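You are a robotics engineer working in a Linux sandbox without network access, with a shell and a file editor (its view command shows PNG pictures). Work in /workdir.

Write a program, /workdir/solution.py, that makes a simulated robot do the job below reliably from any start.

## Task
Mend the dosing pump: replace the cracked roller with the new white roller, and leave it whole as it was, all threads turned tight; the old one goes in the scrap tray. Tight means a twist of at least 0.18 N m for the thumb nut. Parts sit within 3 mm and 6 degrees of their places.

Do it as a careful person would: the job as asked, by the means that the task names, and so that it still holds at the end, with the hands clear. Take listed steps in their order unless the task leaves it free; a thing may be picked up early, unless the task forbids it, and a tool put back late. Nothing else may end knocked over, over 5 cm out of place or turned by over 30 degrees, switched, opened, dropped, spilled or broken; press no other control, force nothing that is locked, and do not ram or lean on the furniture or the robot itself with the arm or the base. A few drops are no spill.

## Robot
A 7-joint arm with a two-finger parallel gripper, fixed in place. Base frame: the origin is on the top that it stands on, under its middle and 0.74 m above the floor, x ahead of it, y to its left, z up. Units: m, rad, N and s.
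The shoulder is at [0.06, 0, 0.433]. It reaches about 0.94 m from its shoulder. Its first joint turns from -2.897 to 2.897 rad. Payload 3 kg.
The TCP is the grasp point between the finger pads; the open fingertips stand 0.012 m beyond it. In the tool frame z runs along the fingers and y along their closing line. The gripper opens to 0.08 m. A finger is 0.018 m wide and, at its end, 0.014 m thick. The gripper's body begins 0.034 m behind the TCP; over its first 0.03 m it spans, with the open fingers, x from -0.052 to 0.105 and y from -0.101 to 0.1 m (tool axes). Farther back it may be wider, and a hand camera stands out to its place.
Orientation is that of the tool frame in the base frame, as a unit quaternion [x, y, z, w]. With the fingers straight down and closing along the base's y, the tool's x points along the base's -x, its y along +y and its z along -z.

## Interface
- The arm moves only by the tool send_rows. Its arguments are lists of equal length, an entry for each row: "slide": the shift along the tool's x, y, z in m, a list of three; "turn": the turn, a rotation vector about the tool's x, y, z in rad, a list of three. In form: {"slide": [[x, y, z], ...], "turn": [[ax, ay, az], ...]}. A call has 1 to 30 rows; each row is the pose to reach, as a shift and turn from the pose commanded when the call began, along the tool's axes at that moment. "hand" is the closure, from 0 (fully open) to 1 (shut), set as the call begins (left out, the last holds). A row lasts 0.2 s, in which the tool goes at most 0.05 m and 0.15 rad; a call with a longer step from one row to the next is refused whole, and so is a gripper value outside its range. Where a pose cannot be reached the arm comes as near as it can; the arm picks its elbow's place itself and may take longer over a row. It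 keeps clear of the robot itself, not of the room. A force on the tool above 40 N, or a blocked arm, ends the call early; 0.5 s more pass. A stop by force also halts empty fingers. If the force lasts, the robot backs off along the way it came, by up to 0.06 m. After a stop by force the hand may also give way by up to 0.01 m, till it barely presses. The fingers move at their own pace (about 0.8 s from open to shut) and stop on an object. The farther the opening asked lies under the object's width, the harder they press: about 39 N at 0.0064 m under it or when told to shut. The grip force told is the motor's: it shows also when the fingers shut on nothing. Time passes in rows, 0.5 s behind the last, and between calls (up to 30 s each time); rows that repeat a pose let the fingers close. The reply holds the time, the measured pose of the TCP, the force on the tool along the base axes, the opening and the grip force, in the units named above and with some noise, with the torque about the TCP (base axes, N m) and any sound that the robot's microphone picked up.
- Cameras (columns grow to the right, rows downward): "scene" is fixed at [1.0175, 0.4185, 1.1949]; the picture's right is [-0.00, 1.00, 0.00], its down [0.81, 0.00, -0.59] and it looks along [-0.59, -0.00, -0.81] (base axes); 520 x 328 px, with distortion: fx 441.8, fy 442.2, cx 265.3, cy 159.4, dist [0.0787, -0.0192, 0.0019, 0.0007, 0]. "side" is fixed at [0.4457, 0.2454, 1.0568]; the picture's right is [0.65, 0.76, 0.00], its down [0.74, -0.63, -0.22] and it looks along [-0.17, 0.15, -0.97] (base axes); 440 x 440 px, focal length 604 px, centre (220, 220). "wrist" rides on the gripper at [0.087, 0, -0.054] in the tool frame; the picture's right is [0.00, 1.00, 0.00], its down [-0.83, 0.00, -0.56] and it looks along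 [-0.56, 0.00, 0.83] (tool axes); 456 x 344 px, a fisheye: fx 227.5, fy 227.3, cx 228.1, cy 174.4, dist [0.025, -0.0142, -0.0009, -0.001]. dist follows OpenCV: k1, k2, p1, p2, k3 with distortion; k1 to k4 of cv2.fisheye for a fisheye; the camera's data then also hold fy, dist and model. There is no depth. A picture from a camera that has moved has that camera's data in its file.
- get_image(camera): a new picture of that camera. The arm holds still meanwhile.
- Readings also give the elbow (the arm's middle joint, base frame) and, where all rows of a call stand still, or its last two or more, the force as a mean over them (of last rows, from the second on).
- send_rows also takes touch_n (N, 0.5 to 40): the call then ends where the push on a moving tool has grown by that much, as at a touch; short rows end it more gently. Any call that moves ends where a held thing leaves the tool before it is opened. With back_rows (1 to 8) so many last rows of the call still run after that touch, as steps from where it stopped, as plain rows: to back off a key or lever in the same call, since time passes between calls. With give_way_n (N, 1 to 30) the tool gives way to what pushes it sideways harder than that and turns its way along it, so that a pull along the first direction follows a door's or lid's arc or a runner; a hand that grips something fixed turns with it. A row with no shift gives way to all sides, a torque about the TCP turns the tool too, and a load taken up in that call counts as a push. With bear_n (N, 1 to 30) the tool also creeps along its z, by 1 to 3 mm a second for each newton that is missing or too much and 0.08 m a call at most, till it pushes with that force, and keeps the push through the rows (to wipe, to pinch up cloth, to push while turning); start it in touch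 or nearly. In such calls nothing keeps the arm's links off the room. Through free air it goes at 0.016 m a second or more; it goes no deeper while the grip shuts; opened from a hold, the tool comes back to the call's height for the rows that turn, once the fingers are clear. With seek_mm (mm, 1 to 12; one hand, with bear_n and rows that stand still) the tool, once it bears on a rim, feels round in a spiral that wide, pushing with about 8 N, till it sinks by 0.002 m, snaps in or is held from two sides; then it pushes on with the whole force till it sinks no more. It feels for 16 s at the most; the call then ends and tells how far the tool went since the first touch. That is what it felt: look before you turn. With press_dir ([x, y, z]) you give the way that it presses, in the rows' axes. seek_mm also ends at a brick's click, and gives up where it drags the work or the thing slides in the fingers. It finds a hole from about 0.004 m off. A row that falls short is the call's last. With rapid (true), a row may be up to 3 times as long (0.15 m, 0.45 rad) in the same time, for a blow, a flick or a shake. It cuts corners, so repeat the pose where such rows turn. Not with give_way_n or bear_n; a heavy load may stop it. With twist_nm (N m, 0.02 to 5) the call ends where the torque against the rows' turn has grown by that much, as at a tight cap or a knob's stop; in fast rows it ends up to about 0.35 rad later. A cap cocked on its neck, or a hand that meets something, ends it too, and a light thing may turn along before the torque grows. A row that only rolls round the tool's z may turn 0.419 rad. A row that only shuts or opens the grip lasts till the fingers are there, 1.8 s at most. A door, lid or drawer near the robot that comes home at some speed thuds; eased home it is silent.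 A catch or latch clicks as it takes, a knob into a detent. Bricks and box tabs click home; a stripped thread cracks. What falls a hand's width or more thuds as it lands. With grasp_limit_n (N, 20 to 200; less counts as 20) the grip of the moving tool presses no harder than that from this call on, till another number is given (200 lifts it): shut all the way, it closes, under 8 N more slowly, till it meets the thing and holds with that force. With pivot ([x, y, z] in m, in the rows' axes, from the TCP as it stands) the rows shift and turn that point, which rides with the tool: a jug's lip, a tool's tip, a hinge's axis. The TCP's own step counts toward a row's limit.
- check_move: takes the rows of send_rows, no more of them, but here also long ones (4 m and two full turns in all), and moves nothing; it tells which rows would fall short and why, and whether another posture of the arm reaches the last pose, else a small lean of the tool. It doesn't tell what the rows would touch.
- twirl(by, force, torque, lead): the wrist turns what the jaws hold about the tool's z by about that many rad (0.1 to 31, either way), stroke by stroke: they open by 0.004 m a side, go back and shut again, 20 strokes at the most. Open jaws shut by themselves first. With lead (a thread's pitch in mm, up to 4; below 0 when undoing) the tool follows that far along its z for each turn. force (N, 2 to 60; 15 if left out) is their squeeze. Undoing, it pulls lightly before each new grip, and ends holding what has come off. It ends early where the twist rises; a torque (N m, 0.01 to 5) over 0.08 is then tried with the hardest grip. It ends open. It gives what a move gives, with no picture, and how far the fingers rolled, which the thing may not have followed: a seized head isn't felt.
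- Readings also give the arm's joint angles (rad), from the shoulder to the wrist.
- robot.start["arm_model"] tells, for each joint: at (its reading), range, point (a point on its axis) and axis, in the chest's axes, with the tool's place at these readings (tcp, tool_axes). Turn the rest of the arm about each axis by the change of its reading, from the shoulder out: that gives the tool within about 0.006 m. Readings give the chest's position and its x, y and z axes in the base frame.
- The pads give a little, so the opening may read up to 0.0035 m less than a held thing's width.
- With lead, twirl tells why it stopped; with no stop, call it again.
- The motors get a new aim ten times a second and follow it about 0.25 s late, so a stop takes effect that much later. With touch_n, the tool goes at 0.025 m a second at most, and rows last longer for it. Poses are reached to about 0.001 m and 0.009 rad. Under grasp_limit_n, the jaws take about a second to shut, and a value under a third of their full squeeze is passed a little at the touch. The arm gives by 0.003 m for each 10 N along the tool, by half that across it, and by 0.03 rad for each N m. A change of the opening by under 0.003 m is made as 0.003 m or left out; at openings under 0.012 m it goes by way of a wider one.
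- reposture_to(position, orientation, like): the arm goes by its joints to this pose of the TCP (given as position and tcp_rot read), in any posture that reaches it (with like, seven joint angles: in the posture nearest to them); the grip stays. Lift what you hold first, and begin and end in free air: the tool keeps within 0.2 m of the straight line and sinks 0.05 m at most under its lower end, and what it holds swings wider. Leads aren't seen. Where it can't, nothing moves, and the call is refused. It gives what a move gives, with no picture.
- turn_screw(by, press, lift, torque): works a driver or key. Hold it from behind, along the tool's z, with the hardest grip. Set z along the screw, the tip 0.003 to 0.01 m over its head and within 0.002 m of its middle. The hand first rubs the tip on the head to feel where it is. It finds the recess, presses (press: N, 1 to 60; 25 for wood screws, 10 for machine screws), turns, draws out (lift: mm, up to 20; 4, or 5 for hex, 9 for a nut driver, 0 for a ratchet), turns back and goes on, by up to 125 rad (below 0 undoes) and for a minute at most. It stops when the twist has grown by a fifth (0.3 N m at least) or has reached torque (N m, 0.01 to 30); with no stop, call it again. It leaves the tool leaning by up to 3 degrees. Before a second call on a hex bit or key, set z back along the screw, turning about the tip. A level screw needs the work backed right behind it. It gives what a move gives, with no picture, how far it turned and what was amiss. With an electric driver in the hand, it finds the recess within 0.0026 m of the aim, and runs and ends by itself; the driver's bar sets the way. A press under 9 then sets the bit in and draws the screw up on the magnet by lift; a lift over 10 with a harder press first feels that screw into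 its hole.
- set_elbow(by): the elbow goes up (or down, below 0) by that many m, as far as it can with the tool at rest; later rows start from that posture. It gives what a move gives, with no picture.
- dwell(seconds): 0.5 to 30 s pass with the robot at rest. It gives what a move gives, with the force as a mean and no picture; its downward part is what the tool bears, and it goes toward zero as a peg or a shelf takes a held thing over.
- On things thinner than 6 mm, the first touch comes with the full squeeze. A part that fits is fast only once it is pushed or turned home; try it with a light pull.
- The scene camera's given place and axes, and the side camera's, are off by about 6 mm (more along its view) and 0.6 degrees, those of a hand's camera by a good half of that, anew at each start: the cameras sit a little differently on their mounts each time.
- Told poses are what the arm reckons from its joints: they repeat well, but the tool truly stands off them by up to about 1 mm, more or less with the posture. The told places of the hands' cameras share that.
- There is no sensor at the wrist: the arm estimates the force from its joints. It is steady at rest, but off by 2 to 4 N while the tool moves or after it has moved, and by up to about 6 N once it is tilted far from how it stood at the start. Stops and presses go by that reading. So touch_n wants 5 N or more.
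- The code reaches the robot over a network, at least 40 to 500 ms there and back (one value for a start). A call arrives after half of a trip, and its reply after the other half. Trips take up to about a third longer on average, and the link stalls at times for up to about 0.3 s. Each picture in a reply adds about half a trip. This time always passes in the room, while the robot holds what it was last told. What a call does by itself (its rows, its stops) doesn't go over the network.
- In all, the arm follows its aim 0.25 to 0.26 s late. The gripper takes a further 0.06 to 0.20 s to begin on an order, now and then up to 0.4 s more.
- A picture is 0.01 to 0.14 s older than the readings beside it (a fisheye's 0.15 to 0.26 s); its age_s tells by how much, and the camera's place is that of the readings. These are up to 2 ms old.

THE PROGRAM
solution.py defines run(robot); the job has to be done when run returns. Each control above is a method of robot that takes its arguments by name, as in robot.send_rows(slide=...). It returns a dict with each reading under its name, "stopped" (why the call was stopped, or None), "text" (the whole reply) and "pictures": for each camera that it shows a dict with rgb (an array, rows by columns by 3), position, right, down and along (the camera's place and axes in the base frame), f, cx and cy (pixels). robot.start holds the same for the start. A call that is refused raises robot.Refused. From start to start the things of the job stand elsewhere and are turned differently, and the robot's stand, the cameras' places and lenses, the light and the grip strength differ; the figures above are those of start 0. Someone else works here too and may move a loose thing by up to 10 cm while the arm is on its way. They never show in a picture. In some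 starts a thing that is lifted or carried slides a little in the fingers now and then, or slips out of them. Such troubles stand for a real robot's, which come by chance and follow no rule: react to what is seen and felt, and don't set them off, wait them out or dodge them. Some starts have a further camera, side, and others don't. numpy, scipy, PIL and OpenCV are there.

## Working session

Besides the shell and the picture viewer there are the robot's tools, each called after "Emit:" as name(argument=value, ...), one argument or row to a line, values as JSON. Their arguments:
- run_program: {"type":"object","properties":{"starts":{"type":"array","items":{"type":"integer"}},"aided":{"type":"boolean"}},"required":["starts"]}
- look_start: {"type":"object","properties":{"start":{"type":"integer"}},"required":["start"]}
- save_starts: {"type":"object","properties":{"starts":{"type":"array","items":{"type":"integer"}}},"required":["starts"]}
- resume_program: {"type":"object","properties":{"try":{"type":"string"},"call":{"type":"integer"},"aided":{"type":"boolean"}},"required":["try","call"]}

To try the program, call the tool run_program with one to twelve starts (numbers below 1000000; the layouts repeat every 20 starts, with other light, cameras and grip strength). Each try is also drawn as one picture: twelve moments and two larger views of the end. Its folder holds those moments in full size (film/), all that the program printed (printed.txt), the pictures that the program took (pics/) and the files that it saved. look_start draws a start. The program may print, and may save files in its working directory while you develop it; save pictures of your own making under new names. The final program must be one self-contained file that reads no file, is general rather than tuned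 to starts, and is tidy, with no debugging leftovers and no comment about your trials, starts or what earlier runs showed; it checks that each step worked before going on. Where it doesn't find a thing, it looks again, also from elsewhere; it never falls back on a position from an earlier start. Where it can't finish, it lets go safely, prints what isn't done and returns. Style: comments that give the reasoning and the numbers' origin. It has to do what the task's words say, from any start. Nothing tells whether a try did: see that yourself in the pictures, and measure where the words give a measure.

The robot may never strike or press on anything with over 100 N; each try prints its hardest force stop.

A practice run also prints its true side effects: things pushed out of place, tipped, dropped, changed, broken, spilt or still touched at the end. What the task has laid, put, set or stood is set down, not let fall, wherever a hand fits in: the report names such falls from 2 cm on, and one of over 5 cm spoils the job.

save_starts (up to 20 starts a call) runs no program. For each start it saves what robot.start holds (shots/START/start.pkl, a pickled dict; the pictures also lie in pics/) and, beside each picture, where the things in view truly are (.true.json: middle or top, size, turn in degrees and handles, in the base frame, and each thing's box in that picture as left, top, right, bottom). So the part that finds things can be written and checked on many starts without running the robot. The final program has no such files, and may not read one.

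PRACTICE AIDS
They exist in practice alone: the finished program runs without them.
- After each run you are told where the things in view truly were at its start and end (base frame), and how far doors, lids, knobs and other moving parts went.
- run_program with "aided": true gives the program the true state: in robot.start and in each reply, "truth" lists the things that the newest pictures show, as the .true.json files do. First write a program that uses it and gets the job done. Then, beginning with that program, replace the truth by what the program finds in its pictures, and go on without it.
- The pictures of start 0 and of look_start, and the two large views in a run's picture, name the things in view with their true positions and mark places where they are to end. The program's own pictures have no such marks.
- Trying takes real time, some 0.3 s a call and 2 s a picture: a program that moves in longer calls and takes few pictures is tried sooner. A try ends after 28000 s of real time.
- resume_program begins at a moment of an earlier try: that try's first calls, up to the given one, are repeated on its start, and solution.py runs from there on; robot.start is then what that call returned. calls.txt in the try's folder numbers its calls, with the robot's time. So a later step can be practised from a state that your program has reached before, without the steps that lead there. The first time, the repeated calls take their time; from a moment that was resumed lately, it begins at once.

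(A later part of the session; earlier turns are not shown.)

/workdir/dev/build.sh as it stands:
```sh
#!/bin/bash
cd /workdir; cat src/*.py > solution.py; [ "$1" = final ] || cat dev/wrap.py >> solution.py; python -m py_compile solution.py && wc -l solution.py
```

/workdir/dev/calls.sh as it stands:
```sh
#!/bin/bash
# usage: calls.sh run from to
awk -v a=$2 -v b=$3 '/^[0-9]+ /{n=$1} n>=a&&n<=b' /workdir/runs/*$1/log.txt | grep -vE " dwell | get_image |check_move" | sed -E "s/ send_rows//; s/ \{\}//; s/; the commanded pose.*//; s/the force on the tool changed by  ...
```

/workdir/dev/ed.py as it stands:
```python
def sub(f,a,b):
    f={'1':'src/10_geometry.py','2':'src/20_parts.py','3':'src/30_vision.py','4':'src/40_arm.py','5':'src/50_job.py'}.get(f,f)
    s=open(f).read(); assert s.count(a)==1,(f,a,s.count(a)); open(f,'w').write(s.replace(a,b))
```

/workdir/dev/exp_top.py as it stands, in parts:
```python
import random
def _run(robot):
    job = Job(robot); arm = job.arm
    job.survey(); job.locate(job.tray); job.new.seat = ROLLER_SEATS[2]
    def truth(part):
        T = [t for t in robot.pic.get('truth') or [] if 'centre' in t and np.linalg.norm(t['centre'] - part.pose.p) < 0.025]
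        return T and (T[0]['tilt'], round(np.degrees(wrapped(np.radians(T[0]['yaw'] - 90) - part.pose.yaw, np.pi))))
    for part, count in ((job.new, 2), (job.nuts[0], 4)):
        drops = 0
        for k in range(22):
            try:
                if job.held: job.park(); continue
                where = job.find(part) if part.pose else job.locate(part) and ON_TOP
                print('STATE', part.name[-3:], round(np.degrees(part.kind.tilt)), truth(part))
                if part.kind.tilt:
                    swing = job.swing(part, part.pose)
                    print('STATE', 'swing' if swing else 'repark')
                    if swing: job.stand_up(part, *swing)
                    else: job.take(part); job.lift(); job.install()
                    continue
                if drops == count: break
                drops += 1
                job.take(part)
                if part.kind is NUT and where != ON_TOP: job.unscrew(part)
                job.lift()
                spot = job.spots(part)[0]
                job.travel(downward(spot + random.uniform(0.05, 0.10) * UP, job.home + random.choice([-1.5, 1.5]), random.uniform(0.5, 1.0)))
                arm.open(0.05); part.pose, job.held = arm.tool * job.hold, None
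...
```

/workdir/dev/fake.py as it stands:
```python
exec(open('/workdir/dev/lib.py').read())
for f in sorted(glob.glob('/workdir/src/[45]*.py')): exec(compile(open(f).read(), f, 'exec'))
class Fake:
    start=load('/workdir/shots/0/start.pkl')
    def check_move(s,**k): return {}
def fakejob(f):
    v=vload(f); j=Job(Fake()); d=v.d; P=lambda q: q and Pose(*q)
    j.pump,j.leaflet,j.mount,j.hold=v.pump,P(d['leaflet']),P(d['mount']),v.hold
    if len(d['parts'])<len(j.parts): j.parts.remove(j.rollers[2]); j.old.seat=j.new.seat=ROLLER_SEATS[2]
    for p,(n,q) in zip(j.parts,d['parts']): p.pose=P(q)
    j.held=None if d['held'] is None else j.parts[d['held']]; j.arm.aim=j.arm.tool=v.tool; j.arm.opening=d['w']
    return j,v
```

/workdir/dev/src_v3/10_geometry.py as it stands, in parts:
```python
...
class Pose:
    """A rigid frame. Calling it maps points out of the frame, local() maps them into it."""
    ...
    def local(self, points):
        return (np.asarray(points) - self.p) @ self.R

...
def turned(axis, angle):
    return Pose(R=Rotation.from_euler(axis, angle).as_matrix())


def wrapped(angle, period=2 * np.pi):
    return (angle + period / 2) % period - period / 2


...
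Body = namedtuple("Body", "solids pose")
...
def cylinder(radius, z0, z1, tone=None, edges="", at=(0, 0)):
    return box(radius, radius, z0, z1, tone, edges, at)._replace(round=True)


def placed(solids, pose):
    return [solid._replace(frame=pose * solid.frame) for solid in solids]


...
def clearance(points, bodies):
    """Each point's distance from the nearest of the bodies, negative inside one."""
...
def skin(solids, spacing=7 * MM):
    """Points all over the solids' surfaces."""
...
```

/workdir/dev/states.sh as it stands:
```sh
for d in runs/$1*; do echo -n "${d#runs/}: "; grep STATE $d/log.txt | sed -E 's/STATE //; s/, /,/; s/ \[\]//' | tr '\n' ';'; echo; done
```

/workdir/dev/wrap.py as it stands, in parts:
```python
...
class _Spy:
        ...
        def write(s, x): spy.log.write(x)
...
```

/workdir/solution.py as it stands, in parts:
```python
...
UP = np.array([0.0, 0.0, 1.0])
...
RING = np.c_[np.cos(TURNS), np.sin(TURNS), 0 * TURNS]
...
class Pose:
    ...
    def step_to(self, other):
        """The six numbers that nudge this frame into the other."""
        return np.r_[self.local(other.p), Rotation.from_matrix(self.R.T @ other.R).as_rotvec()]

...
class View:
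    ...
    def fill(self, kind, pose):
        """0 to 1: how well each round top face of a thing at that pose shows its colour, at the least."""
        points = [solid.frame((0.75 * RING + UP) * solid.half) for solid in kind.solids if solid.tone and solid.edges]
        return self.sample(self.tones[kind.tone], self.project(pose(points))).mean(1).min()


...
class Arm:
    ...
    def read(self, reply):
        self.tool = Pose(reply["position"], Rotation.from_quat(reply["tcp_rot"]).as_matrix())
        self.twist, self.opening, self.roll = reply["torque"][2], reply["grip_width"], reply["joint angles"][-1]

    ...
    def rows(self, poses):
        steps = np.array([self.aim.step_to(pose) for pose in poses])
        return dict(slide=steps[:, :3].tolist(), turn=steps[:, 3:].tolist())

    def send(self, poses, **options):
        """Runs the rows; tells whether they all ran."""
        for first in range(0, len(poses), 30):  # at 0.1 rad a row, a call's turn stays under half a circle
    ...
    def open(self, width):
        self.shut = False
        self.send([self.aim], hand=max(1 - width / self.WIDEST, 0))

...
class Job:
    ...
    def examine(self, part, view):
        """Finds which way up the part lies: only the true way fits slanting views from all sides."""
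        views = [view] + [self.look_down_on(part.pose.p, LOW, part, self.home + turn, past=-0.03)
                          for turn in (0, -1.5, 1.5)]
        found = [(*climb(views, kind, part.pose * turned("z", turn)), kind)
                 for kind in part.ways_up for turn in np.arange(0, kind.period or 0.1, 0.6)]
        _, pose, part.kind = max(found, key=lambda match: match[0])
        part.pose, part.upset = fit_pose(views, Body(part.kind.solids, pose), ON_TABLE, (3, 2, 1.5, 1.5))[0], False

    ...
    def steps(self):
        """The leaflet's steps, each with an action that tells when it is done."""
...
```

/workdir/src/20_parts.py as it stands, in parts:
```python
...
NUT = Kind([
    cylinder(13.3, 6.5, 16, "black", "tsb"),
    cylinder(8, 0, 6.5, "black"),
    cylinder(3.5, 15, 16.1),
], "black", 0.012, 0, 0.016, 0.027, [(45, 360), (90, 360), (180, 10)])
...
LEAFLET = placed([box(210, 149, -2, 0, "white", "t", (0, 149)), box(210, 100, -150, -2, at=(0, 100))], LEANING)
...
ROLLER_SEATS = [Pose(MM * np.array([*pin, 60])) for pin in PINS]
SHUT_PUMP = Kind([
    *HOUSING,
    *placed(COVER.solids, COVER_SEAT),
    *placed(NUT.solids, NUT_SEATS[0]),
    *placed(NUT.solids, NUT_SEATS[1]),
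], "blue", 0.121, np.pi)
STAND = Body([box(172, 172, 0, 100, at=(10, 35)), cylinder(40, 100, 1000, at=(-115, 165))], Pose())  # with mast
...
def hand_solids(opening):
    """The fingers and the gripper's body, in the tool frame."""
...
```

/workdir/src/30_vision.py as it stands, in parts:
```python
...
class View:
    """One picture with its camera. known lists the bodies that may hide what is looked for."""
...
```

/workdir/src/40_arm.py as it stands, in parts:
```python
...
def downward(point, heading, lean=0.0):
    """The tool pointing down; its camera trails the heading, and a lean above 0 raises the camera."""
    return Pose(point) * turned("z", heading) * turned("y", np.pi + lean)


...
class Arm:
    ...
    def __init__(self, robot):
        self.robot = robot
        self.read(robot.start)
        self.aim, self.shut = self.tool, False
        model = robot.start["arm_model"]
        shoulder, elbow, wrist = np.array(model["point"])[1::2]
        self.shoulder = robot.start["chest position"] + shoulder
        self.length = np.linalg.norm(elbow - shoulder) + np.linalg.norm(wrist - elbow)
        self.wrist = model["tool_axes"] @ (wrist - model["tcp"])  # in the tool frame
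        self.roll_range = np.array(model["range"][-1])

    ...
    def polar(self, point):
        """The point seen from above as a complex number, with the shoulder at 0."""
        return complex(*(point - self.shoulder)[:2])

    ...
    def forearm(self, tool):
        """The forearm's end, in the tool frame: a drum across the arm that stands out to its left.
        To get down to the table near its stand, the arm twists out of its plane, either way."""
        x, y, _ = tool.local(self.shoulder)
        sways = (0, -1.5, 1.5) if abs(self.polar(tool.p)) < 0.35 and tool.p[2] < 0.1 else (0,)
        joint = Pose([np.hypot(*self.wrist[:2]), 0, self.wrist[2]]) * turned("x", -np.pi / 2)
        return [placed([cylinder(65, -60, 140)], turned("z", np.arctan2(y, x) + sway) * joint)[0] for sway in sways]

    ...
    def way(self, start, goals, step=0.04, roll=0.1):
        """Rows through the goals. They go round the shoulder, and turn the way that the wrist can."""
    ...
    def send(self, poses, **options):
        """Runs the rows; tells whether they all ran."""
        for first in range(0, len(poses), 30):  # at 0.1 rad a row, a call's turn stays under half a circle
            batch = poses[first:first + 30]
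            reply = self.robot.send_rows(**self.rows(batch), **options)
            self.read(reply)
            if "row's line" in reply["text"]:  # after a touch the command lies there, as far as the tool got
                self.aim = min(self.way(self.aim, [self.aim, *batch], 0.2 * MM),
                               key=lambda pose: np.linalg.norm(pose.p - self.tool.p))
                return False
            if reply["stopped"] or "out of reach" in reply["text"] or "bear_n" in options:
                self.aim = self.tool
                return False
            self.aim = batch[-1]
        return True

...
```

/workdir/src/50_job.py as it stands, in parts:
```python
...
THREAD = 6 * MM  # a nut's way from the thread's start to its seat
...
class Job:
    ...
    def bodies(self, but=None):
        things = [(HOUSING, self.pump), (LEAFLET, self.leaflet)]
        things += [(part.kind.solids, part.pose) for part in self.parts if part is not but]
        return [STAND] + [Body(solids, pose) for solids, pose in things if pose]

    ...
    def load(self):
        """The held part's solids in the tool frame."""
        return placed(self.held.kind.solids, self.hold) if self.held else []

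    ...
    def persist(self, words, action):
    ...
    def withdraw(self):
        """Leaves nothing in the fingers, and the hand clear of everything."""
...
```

```bash
cd /workdir && for s in 2 19; do grep -nE "swing|STATE" runs/029_start$s/log.txt | sed -E 's/>choose>reaches//' | cut -c1-260 | sed -n '12,24p'; done; grep -hB3 -E "^While (it slipped|the arm)" runs/029_start*/log.txt | grep -E "stopped|reach" | sed -E 's/ send_rows//; s/ F=.*w=/ w=/' | cut -c1-330; grep -hB2 "^While it isn" runs/029_start*/log.txt | tr '\n' ' '
```

```text
164:STATE drop
180:STATE ler 0 (180, 67)
186:STATE nut 0 (0, -90)
255:STATE drop
274:STATE nut 180 []
275:240 _run>swing check_move n=6 {}  would fall short: row 5, 6 (row 5: joint 2, 7 at its end (1 is at the shoulder); short by 0.006 m and 1.92 rad; another posture of the arm reaches the last pose)
276:STATE repark
287:249 _run>install>park>swing check_move n=3 {}  every row is in reach
288:250 _run>install>park>swing check_move n=3 {}  every row is in reach
311:STATE nut 180 []
312:272 _run>swing check_move n=6 {}  would fall short: row 5, 6 (row 5: joint 2, 7 at its end (1 is at the shoulder); short by 0.006 m and 1.955 rad; another posture of the arm reaches the last pose)
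313:STATE repark
322:STATE ! it isn't where it was
94:78 _run>install>park>swing check_move n=4 {}  every row is in reach
95:79 _run>install>park>swing check_move n=4 {}  every row is in reach
96:80 _run>install>park>swing check_move n=4 {}  every row is in reach
97:81 _run>install>park>swing check_move n=4 {}  every row is in reach
98:82 _run>install>park>swing check_move n=4 {}  every row is in reach
99:83 _run>install>park>swing check_move n=4 {}  every row is in reach
100:84 _run>install>park>swing check_move n=4 {}  every row is in reach
101:85 _run>install>park>swing check_move n=4 {}  every row is in reach
102:86 _run>install>park>swing check_move n=4 {}  every row is in reach
103:87 _run>install>park>swing check_move n=4 {}  every row is in reach
104:88 _run>install>park>swing check_move n=4 {}  every row is in reach
127:STATE ler 90 (90, 0)
128:110 _run>swing check_move n=6 {}  would fall short: row 5, 6 (row 5: joint 2, 7 at its end (1 is at the shoulder); short by 0.006 m and 1.92 rad; another posture of the arm reaches the last pose)
66 _run>travel>move n=30 {} t=130.0 p=[0.303, 0.3799, 0.1341] j7=-0.457 w=0.0 g=30.2 heard: thud | stopped in row 14: the held thing left the tool; the commanded pose is now the measured one
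505 _run>install>park>swing>choose>reaches check_move n=4 {}  every row is in reach
506 _run>install>park>tool_for>choose>reaches check_move n=2 {}  every row is in reach
507 _run>install>park>look_down_on>travel>move n=6 {} t=885.3 p=[0.4436, 0.2929, 0.0817] j7=-2.234 w=0.0 g=29.9 stopped in row 6: the held thing left the tool; the commanded pose is now the measured one
628 _run>travel>move n=29 {} t=1114.4 p=[0.434, 0.3704, 0.0522] j7=-1.977 w=0.0 g=30.4 stopped in row 6: the held thing left the tool; the commanded pose is now the measured one
1455 _run>travel>move n=11 {} t=1951.8 p=[0.3597, -0.3733, 0.1332] j7=-0.881 w=0.0264 g=35.9 out of reach, approached as far as the arm can: row 6 (row 6: joint 5 at its end (1 is at the shoulder); short by 0.009 m and 0.105 rad) | stops so far: 1, the hardest at 40 N
While the arm was stopped on its way
73 _run>travel>move n=2 {} t=154.5 p=[0.3571, 0.3639, 0.0623] j7=-0.227 w=0.0 g=31.9 heard: thud | stopped in row 2: the held thing left the tool; the commanded pose is now the measured one
   take [1.1, -0.9]    fill 0.00 While it isn't where it was --    take [1.6, 0.5]    fill 0.29 While it isn't where it was --    take [0.8, -0.7]    fill 0.24 While it isn't where it was --    take [1.1, -1.0]    fill 0.25 While it isn't where it was --    take [-4.2, 0.3]    fill 0.00 While it isn't where it was 
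```

```bash
cd /workdir && dev/calls.sh 029_start0 63 66 150; dev/calls.sh 029_start0 503 507 150; dev/calls.sh 029_start0 625 628 150;  dev/calls.sh 029_start9 70 73 150; grep -h "passed its limit" runs/029_start19/log.txt | cut -c1-200; python - <<'E'
exec(open('dev/ed.py').read())
sub('4','''        steps = np.array([self.aim.step_to(pose) for pose in poses])
''','''        steps = np.array([self.aim.step_to(pose) for pose in poses])
        for last, turn in zip(steps[:, 3:], steps[1:, 3:]):
            if np.linalg.norm(turn - last) > np.pi:  # past half a circle, it is to go on the same way round
                turn *= 1 - 2 * np.pi / np.linalg.norm(turn)
''')
sub('3','''        """0 to 1: how well each round top face of a thing at that pose shows its colour, at the least."""
        points = [solid.frame((0.75 * RING + UP) * solid.half) for solid in kind.solids if solid.tone and solid.edges]
''','''        """0 to 1: how well each round top face of a thing at that pose shows its colour, at the least."""
        ring = 0.75 * RING + np.cos(kind.tilt) * UP
        points = [solid.frame(ring * solid.half) for solid in kind.solids if solid.tone and solid.edges]
''')
sub('5','for turn in (0, -1.5, 1.5)]','for turn in (1.5, 0, -1.5)]')
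E
dev/build.sh && cat dev/exp_top.py >> solution.py && python -m py_compile solution.py
```

```text
63 _run>take>feel n=12 {touch_n: 8} p=[0.2949,0.3705,0.0256] j7=-1.166 F=[1.2,-0.3,-0.4] T=[-0.09,0.19,0.08] w=0.0308 g=0.1 
64 _run>take>grip n=1 {hand: 1.0,lim: 36} p=[0.2949,0.3705,0.0258] j7=-1.166 F=[1.3,-0.2,-0.2] T=[-0.1,0.18,0.07] w=0.0189 g=39.3 
65 _run>lift>feel n=8 {touch_n: 28} p=[0.2949,0.3703,0.0621] j7=-1.164 F=[1.1,0.0,-1.8] T=[0.05,0.21,-0.26] w=0.0189 g=39.1 
66 _run>travel>move n=30 p=[0.303,0.3799,0.1341] j7=-0.457 F=[0.0,1.5,-0.5] T=[-0.22,-0.14,-0.1] w=0.0 g=30.2 heard: thud | stopped in row 14: the hel
While it slipped out of the fingers
STATE ! it slipped out of the fingers
507 _run>install>park>look_down_on>travel>move n=6 p=[0.4436,0.2929,0.0817] j7=-2.234 F=[1.3,-0.5,-0.8] T=[0.12,0.14,-0.09] w=0.0 g=29.9 stopped in ro
While it slipped out of the fingers
STATE ! it slipped out of the fingers
625 _run>take>feel n=11 {touch_n: 8} p=[0.4539,0.3637,0.0166] j7=-2.37 F=[0.3,-1.1,0.2] T=[0.13,0.06,-0.1] w=0.0378 g=0.0 
626 _run>take>grip n=1 {hand: 1.0,lim: 36} p=[0.4538,0.3637,0.0166] j7=-2.37 F=[0.4,-0.9,0.4] T=[0.12,0.06,-0.1] w=0.0262 g=39.2 
627 _run>lift>feel n=8 {touch_n: 28} p=[0.454,0.3642,0.0525] j7=-2.339 F=[0.2,-0.4,-1.1] T=[-0.09,0.08,-0.05] w=0.0262 g=39.0 
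628 _run>travel>move n=29 p=[0.434,0.3704,0.0522] j7=-1.977 F=[1.0,0.6,0.0] T=[0.12,-0.08,-0.07] w=0.0 g=30.4 stopped in row 6: the held thing left th
While it slipped out of the fingers
STATE ! it slipped out of the fingers
70 _run>take>grip n=1 {hand: 1.0,lim: 36} p=[0.402,0.4151,0.0263] j7=-1.56 F=[-1.3,-1.2,-0.2] T=[0.05,-0.08,0.08] w=0.0194 g=31.8 
71 _run>lift>feel n=8 {touch_n: 28} p=[0.4025,0.4146,0.0617] j7=-1.569 F=[0.0,0.6,-1.2] T=[-0.27,-0.02,-0.17] w=0.0194 g=32.0 
72 _run>travel>move n=30 p=[0.3568,0.3642,0.1343] j7=-0.23 F=[0.2,0.2,-2.2] T=[-0.54,-0.27,-0.3] w=0.0194 g=32.8 
73 _run>travel>move n=2 p=[0.3571,0.3639,0.0623] j7=-0.227 F=[1.3,0.8,-3.2] T=[-0.54,-0.14,-0.2] w=0.0 g=31.9 heard: thud | stopped in row 2: the held
While it slipped out of the fingers
STATE ! it slipped out of the fingers
720 _run>install>park>set_down>feel send_rows n=28 {'touch_n': 6} t=865.2 p=[0.2725, -0.4348, 0.0169] j7=-1.993 F=[-0.8, 0.7, -0.1] T=[0.08, -0.07, -0.08] w=0.026 g=35.9 stops so far: 1, the hardest a
1405 solution.py
```

Emit:
run_program(
  starts=[20,39,12],
  aided=true,
)

```text
start 20: the program ran to its end; ended at 1488 s after 731 calls; force stops 1, the hardest at 84 N; side effects: none; picture: runs/030_start20/film.png
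truly, at the start (base frame, m): white roller middle [0.156, 0.438, 0.073], turned 45.0 degrees; white roller middle [0.167, 0.398, 0.073], turned 45.0 degrees; white roller middle [0.24, 0.587, 0.013], turned 134.0 degrees; roller spider middle [0.169, 0.425, 0.095], turned 45.0 degrees; pump cover middle [0.173, 0.421, 0.098], turned 45.0 degrees; thumb nut middle [0.127, 0.374, 0.119], turned 45.0 degrees; thumb nut middle [0.22, 0.467, 0.119], turned 45.0 degrees; cracked roller middle [0.197, 0.427, 0.073], turned 45.0 degrees; scrap tray top [0.427, 0.557, 0.004], turned -102.0 degrees; pump leaflet middle [-0.027, 0.507, 0.133], turned 43.0 degrees
truly, at the end (base frame, m): white roller middle [0.156, 0.438, 0.073], turned 45.0 degrees; white roller middle [0.167, 0.398, 0.073], turned 45.0 degrees; white roller middle [0.381, 0.347, 0.013], turned 33.0 degrees; roller spider middle [0.169, 0.425, 0.095], turned 45.0 degrees; pump cover middle [0.173, 0.421, 0.098], turned 45.0 degrees; thumb nut middle [0.431, 0.292, 0.008], turned 59.0 degrees; thumb nut middle [0.22, 0.467, 0.119], turned 45.0 degrees; cracked roller middle [0.197, 0.427, 0.073], turned 45.0 degrees; scrap tray top [0.427, 0.557, 0.004], turned -102.0 degrees; scrap tray middle [0.427, 0.557, 0.011], turned -102.0 degrees
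returned 731 calls, cpu 91 | While the arm was stopped on its way While it isn't where it was While it isn't where it was While it isn't where it was

start 39: the program ran to its end; ended at 749 s after 353 calls; force stops 1, the hardest at 40 N; side effects: none; picture: runs/030_start39/film.png
truly, at the start (base frame, m): white roller middle [0.402, -0.191, 0.073], turned -45.0 degrees; white roller middle [0.362, -0.202, 0.073], turned -45.0 degrees; white roller middle [0.368, -0.073, 0.013], turned -116.0 degrees; roller spider middle [0.39, -0.204, 0.095], turned -45.0 degrees; pump cover middle [0.385, -0.208, 0.098], turned -45.0 degrees; thumb nut middle [0.339, -0.162, 0.119], turned -45.0 degrees; thumb nut middle [0.432, -0.255, 0.119], turned -45.0 degrees; cracked roller middle [0.392, -0.232, 0.073], turned -45.0 degrees; scrap tray top [0.525, -0.37, 0.004], turned 129.0 degrees; pump leaflet middle [0.545, -0.042, 0.133], turned -49.0 degrees; scrap tray middle [0.525, -0.37, 0.011], turned 129.0 degrees
truly, at the end (base frame, m): white roller middle [0.402, -0.191, 0.073], turned -45.0 degrees; white roller middle [0.362, -0.202, 0.073], turned -45.0 degrees; white roller middle [0.352, -0.345, 0.013], turned -158.0 degrees; roller spider middle [0.39, -0.204, 0.095], turned -45.0 degrees; pump cover middle [0.385, -0.208, 0.098], turned -45.0 degrees; thumb nut middle [0.647, -0.759, 0.014], turned 147.0 degrees; thumb nut middle [0.432, -0.255, 0.119], turned -45.0 degrees; cracked roller middle [0.392, -0.232, 0.073], turned -45.0 degrees; scrap tray top [0.525, -0.37, 0.004], turned 129.0 degrees; pump leaflet middle [0.545, -0.042, 0.133], turned -49.0 degrees; scrap tray middle [0.525, -0.37, 0.011], turned 129.0 degrees
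returned 353 calls, cpu 40 | While the arm was stopped on its way While it slipped out of the fingers While the arm was stopped on its way While the left thumb nut was not found

start 12: the program ran to its end; ended at 369 s after 180 calls; force stops 2, the hardest at 68 N; side effects: dp nut1 on the floor; picture: runs/030_start12/film.png
truly, at the start (base frame, m): white roller middle [0.192, 0.473, 0.073], turned 45.0 degrees; white roller middle [0.202, 0.433, 0.073], turned 45.0 degrees; white roller middle [0.345, 0.537, 0.013], turned -139.0 degrees; roller spider middle [0.204, 0.46, 0.095], turned 45.0 degrees; pump cover middle [0.209, 0.456, 0.098], turned 45.0 degrees; thumb nut middle [0.162, 0.409, 0.119], turned 45.0 degrees; thumb nut middle [0.255, 0.503, 0.119], turned 45.0 degrees; cracked roller middle [0.232, 0.462, 0.073], turned 45.0 degrees; scrap tray top [0.439, 0.395, 0.004], turned 139.0 degrees; scrap tray middle [0.439, 0.395, 0.011], turned 139.0 degrees
truly, at the end (base frame, m): white roller middle [0.192, 0.473, 0.073], turned 45.0 degrees; white roller middle [0.202, 0.433, 0.073], turned 45.0 degrees; white roller middle [0.308, 0.357, 0.013], turned -176.0 degrees; roller spider middle [0.204, 0.46, 0.095], turned 45.0 degrees; pump cover middle [0.209, 0.456, 0.098], turned 45.0 degrees; thumb nut middle [2.111, -0.321, -0.726], turned 147.0 degrees; thumb nut middle [0.255, 0.503, 0.119], turned 45.0 degrees; cracked roller middle [0.232, 0.462, 0.073], turned 45.0 degrees; scrap tray top [0.439, 0.395, 0.004], turned 139.0 degrees; pump leaflet middle [0.023, 0.543, 0.133], turned 35.0 degrees; scrap tray middle [0.439, 0.395, 0.011], turned 139.0 degrees
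returned 180 calls, cpu 16 | While the arm was stopped on its way While the arm was stopped on its way While the left thumb nut was not found
```

```bash
cd /workdir && sh dev/states.sh 030; grep -HE "passed its limit|out of reach|left the tool" runs/030_start*/log.txt | sed -E 's/runs\/030_//; s/\/log.txt//; s/ send_rows//; s/ T=.*w=/ w=/; s/\(the readings.*//; s/stops so far[^|]*//' | cut -c1-300; grep -hB2 "^While it isn" runs/030_start*/log.txt | tr '\n' ' '
```

```text
030_start12: ler 0 (0,-49);! the arm was stopped on its way;ler 0 (0,-49);! the arm was stopped on its way;ler 0 (0,-50);nut 0 (0,-90);drop;!! the left thumb nut was not found;
030_start20: ler 0 (0,44);! the arm was stopped on its way;ler 0 (0,45);drop;ler 90 (90,0);repark;! it isn't where it was;ler 90 (90,0);repark;ler 90 (90,-1);swing;ler 0 (180,76);nut 0 (0,90);drop;nut 180 (180,-25);repark;nut 180 (180,-28);swing;nut 90 (90,0);swing;nut 0 (0,-49);drop;nut 180 (180,-49);repark;! it isn't where it was;nut 180 (180,-49);repark;nut 180;swing;nut 90 (90,-1);swing;nut 0 (0,-47);drop;nut 180 (180,66);repark;nut 180 (180,64);swing;nut 90 (90,0);swing;nut 0 (0,41);drop;nut 180 (180,-35);repark;! it isn't where it was;nut 180 (180,-35);repark;nut 180 (180,-37);swing;nut 90 (90,0);swing;nut 0 (0,-71);
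030_start39: ler 0 (0,-26);! the arm was stopped on its way;ler 0 (0,-26);drop;ler 0 (0,-27);nut 0 (0,90);drop;nut 180 (180,87);swing;nut 90 (90,0);swing;! it slipped out of the fingers;nut 90 (90,-2);repark;nut 90 (90,1);swing;nut 0 (0,-87);! the arm was stopped on its way;nut 0 (0,-87);drop;!! the left thumb nut was not found;
start12:43 _run>travel>move n=23 {} t=94.3 p=[0.2936, 0.3705, 0.0919] j7=-0.553 F=[-0.5, -1.6, 2.4] w=0.0189 g=31.8 | stopped in row 23: the force on the tool passed its limit at 43 N 
start12:68 _run>travel>move n=28 {} t=148.4 p=[0.2947, 0.3712, 0.0893] j7=-0.628 F=[0.9, -0.8, 0.4] w=0.0189 g=31.5 | stopped in row 28: the force on the tool passed its limit at 68 N 
start20:44 _run>travel>move n=5 {} t=86.7 p=[0.3149, 0.3926, 0.0956] j7=-0.063 F=[3.2, -1.5, 1.8] w=0.0189 g=36.7 | stopped in row 5: the force on the tool passed its limit at 84 N 
start39:45 _run>travel>move n=23 {} t=101.1 p=[0.3724, -0.3646, 0.0669] j7=-1.051 F=[1.6, -1.5, 2.6] w=0.019 g=37.1 | stopped in row 23: the force on the tool passed its limit at 40 N 
start39:205 _run>stand_up>set_down>travel>move n=18 {} t=453.6 p=[0.2353, -0.3417, 0.0528] j7=1.576 F=[1.2, -1.2, 1.1] w=0.0 g=29.0 | stopped in row 16: the held thing left the tool; the commanded pose is now the measured one
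start39:299 _run>travel>move n=29 {} t=646.7 p=[0.2997, -0.4097, 0.0931] j7=-2.101 F=[1.1, 0.4, 1.5] w=0.0257 g=37.2 out of reach, approached as far as the arm can: row 26 (row 26: joint 2, 5 at its end (1 is at the shoulder); short by 0.004 m and 0.052 rad) | 
   take [-0.0, -1.3]    fill 0.00 While it isn't where it was --    take [-3.0, -1.8]    fill 1.00 While it isn't where it was --    take [-2.9, -1.3]    fill 1.00 While it isn't where it was 
```

```bash
cd /workdir && cat > solution.py <<'E'
def run(robot):
    print(robot.start['position'], robot.start['tcp_rot'], robot.start['joint angles'])
E
```

```text
(no output)
```

Emit:
resume_program(
  try="030_start20",
  call=44,
  aided=true,
)

```text
start 20: the program ran to its end; ended at 87 s after 0 calls; force stops 1, the hardest at 84 N; side effects: dp roller3 is still touched; dp cover is still touched; picture: runs/031_start20/film.png
truly, at the start (base frame, m): white roller middle [0.156, 0.438, 0.073], turned 45.0 degrees; white roller middle [0.167, 0.398, 0.073], turned 45.0 degrees; white roller middle [0.24, 0.587, 0.013], turned 134.0 degrees; roller spider middle [0.169, 0.425, 0.095], turned 45.0 degrees; pump cover middle [0.173, 0.421, 0.098], turned 45.0 degrees; thumb nut middle [0.127, 0.374, 0.119], turned 45.0 degrees; thumb nut middle [0.22, 0.467, 0.119], turned 45.0 degrees; cracked roller middle [0.197, 0.427, 0.073], turned 45.0 degrees; scrap tray top [0.427, 0.557, 0.004], turned -102.0 degrees; pump leaflet middle [-0.027, 0.507, 0.133], turned 43.0 degrees
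truly, at the end (base frame, m): white roller middle [0.323, 0.399, 0.087], turned -127.0 degrees; roller spider middle [0.169, 0.425, 0.095], turned 45.0 degrees; pump cover middle [0.173, 0.421, 0.098], turned 45.0 degrees; thumb nut middle [0.127, 0.374, 0.119], turned 45.0 degrees; thumb nut middle [0.22, 0.467, 0.119], turned 45.0 degrees; scrap tray top [0.427, 0.557, 0.004], turned -102.0 degrees; scrap tray middle [0.427, 0.557, 0.011], turned -102.0 degrees; pump leaflet middle [-0.027, 0.507, 0.133], turned 43.0 degrees
[0.3149, 0.3924, 0.0956] [0.845, 0.309, 0.407, -0.158] [1.016, 0.534, 0.038, 2.48, -2.758, 0.792, -0.063]
```

```bash
cd /workdir && cat > dev/t_x.py <<'E'
exec(open('/workdir/dev/fake.py').read())
import re
for f in sorted(glob.glob('runs/029_*/v*.pkl')+glob.glob('runs/030_*/v*.pkl')):
    p=load(f)
    if 'stand_up>take>still_there' in p.get('st',''):
        j,v=fakejob(f); part=j.parts[p['at']]; n=int(f[-8:-4])
        L=[l for l in open(f[:-9]+'log.txt') if l[0].isdigit() and n+14>int(l.split()[0])>=n-1 and 'j7=' in l]
        E=[l for l in L if 'stand_up>set_down>feel' in l]
        if not E: continue
        g=lambda l,k: eval(re.search(k+r'=(\[.*?\]|\S+)',l).group(1))
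        j7=g(E[0],'j7'); t=downward(g(E[0],' p'),v.tool.yaw,-.5); x,y,_=t.local(j.arm.shoulder)
        joint = Pose([np.hypot(*j.arm.wrist[:2]), 0, j.arm.wrist[2]]) * turned("x", -np.pi / 2)
        P=t(skin(placed([cylinder(65,-60,140)],turned('z',-j7)*joint),.014))
        print(f[5:-10],part.name[-6:],'r %.3f off %.2f j7 first %.2f last %.2f'%(abs(j.arm.polar(t.p)),wrapped(t.yaw-np.angle(j.arm.polar(t.p))),g(L[0],'j7'),j7),'z',t.p[2],'drum room',round(1000*clearance(P,j.bodies(part)).min()),'height',round(1000*P[:,2].min()))
E
python dev/t_x.py; dev/calls.sh 030_start39 199 205 150
```

```text
029_start0 roller r 0.475 off -0.00 j7 first -0.25 last -1.80 z 0.0296 drum room 43 height 135
029_start0 mb nut r 0.537 off -0.01 j7 first -0.31 last -1.71 z 0.0186 drum room 63 height 121
029_start19 mb nut r 0.472 off 0.09 j7 first 0.14 last -1.87 z 0.0153 drum room 101 height 124
029_start19 mb nut r 0.477 off 0.01 j7 first -0.31 last -2.16 z 0.017 drum room 129 height 139
029_start19 mb nut r 0.472 off 0.08 j7 first 0.28 last 1.73 z 0.0188 drum room 132 height 84
029_start19 mb nut r 0.475 off 0.12 j7 first 0.25 last 1.66 z 0.0197 drum room 133 height 81
029_start19 mb nut r 0.472 off 0.08 j7 first 0.27 last 1.68 z 0.0185 drum room 128 height 81
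029_start19 mb nut r 0.475 off 0.02 j7 first 0.30 last 1.75 z 0.0185 drum room 130 height 84
029_start2 roller r 0.508 off 0.33 j7 first -0.58 last -2.10 z 0.0293 drum room 132 height 148
030_start20 roller r 0.474 off 0.01 j7 first -0.13 last -1.69 z 0.0294 drum room 42 height 131
030_start20 mb nut r 0.472 off 0.05 j7 first 0.18 last 1.44 z 0.0181 drum room 90 height 71
030_start20 mb nut r 0.474 off -0.01 j7 first 0.48 last 1.62 z 0.0182 drum room 102 height 78
030_start20 mb nut r 0.471 off 0.04 j7 first 0.44 last 1.59 z 0.0182 drum room 104 height 76
030_start20 mb nut r 0.474 off 0.00 j7 first 0.42 last 1.70 z 0.0187 drum room 111 height 82
030_start20 mb nut r 0.474 off 0.05 j7 first 0.46 last 1.49 z 0.0172 drum room 97 height 72
030_start20 mb nut r 0.476 off -0.01 j7 first 0.46 last 1.68 z 0.0191 drum room 111 height 82
030_start20 mb nut r 0.472 off 0.04 j7 first 0.39 last 1.63 z 0.0174 drum room 108 height 78
030_start20 mb nut r 0.475 off 0.03 j7 first 0.40 last 1.63 z 0.019 drum room 108 height 79
030_start39 mb nut r 0.382 off 0.06 j7 first 0.54 last 1.59 z 0.0178 drum room 38 height 76
030_start39 mb nut r 0.482 off -0.01 j7 first 0.41 last 1.60 z 0.0173 drum room 112 height 76
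   take [1.2,-0.5]
   fill 1.00
200 _run>stand_up>take>home_in n=5 p=[0.254,-0.3689,0.0386] j7=0.482 F=[0.4,0.6,-0.1] T=[-0.15,-0.32,0.04] w=0.0376 g=0.0 
201 _run>stand_up>take>home_in n=5 p=[0.2537,-0.3682,0.0387] j7=0.483 F=[1.2,0.6,-0.3] T=[-0.21,-0.23,0.06] w=0.0376 g=0.1 
202 _run>stand_up>take>feel n=17 {touch_n: 8} p=[0.2409,-0.3493,0.0166] j7=0.504 F=[1.2,0.6,-0.7] T=[0.0,-0.36,-0.02] w=0.0376 g=0.0 
203 _run>stand_up>take>grip n=1 {hand: 1.0,lim: 36} p=[0.241,-0.3493,0.0166] j7=0.504 F=[1.3,0.6,-0.5] T=[0.0,-0.35,-0.02] w=0.026 g=36.6 
204 _run>stand_up>lift>feel n=11 {touch_n: 28} p=[0.2624,-0.3798,0.0528] j7=0.473 F=[0.7,3.2,-3.0] T=[-0.26,-0.11,-0.08] w=0.026 g=37.0 
205 _run>stand_up>set_down>travel>move n=18 p=[0.2353,-0.3417,0.0528] j7=1.576 F=[1.2,-1.2,1.1] T=[0.29,-0.03,-0.11] w=0.0 g=29.0  stopped in row 16: 
While it slipped out of the fingers
STATE ! it slipped out of the fingers
```

```bash
cd /workdir && python - <<'E'
exec(open('dev/ed.py').read())
sub('4','''        To get down to the table near its stand, the arm twists out of its plane, either way."""''','''        Low down, with the tool's axis passing near the shoulder, the arm twists out of its plane either way."""''')
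sub('4','(0, -1.5, 1.5) if abs(self.polar(tool.p)) < 0.35','(0, -1.6, 1.6) if np.hypot(x, y) < 0.35')
E
cat > dev/resume.py <<'E'
# usage: resume.py run look "step words"  -> solution.py that rebuilds the Job from that look's pickle (the looked-at part is taken as upset)
import sys,glob,pickle,base64,zlib,os
run,look,words=sys.argv[1:4]
fs=sorted(glob.glob(f'runs/{run}/v*.pkl')); L=lambda f: pickle.load(open(f,'rb'))
k=[i for i,f in enumerate(fs) if L(f)['st']=='survey>look'][0]
d=L(f'runs/{run}/v{int(look):04d}.pkl'); d.pop('rgb')
blob=base64.b64encode(zlib.compress(pickle.dumps((d,[L(f) for f in fs[k-1:k+2]],L('shots/0/start.pkl')['arm_model'])))).decode()
os.system('dev/build.sh')
open('solution.py','a').write(f'''
def _run(robot):
    import base64, zlib
    d, pics, model = pickle.loads(zlib.decompress(base64.b64decode("{blob}")))
    robot.start = dict(robot.start, arm_model=model); P = lambda q: q and Pose(*q)
    j = Job(robot); j.pump, j.leaflet, j.mount = P(d['pump']), P(d['leaflet']), P(d['mount'])
    if len(d['parts']) < len(j.parts): j.parts.remove(j.rollers[2]); j.old.seat = j.new.seat = ROLLER_SEATS[2]
    for p, (n, q) in zip(j.parts, d['parts']):
        p.pose = P(q)
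        if p.kind is NUT and p.on_table: p.rise = THREAD
    j.parts[d['at']].upset = len(j.parts[d['at']].ways_up) > 1
    j.overview = [View(p, j.mount, [Body(hand_solids(p['w']), Pose(p['tcp'], p['R'])), STAND, Body(SHUT_PUMP.solids, j.pump), Body(LEAFLET, j.leaflet)]) for p in pics]
    steps = j.steps(); steps = steps[[{words!r} in s[0] for s in steps].index(True):]
    try:
        for s in steps: j.persist(*s)
        print('The pump is mended')
    except Trouble as e: print('Stopped', e)
    j.withdraw()
''')
E
python dev/resume.py 022_start249 277 "put the new roller on"
```

```text
1405 solution.py
```

Emit:
resume_program(
  try="022_start249",
  call=274,
  aided=true,
)

```text
start 249: the program ran to its end; ended at 1240 s after 401 calls; force stops 0; side effects: none; picture: runs/032_start249/film.png
truly, at the start (base frame, m): white roller middle [0.227, 0.438, 0.073], turned 45.0 degrees; white roller middle [0.238, 0.397, 0.073], turned 45.0 degrees; white roller middle [0.193, 0.504, 0.013], turned 111.0 degrees; roller spider middle [0.24, 0.425, 0.095], turned 45.0 degrees; pump cover middle [0.244, 0.421, 0.098], turned 45.0 degrees; thumb nut middle [0.197, 0.374, 0.119], turned 45.0 degrees; thumb nut middle [0.291, 0.467, 0.119], turned 45.0 degrees; cracked roller middle [0.267, 0.427, 0.073], turned 45.0 degrees; scrap tray top [0.485, 0.638, 0.004], turned 132.0 degrees
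truly, at the end (base frame, m): white roller middle [0.227, 0.438, 0.073], turned 45.0 degrees; white roller middle [0.238, 0.398, 0.073], turned 45.0 degrees; white roller middle [0.267, 0.427, 0.073], turned -167.0 degrees; roller spider middle [0.24, 0.425, 0.095], turned 46.0 degrees; pump cover middle [0.244, 0.421, 0.098], turned 45.0 degrees; thumb nut middle [0.197, 0.374, 0.119], turned 136.0 degrees; thumb nut middle [0.291, 0.467, 0.119], turned -66.0 degrees; cracked roller middle [0.487, 0.639, 0.017], turned 41.0 degrees; scrap tray top [0.485, 0.638, 0.004], turned 132.0 degrees; scrap tray middle [0.485, 0.638, 0.011], turned 132.0 degrees; pump leaflet middle [0.065, 0.62, 0.133], turned 37.0 degrees
returned 401 calls, cpu 19 | put the new roller on: it slipped out of the fingers. The pump is mended
```

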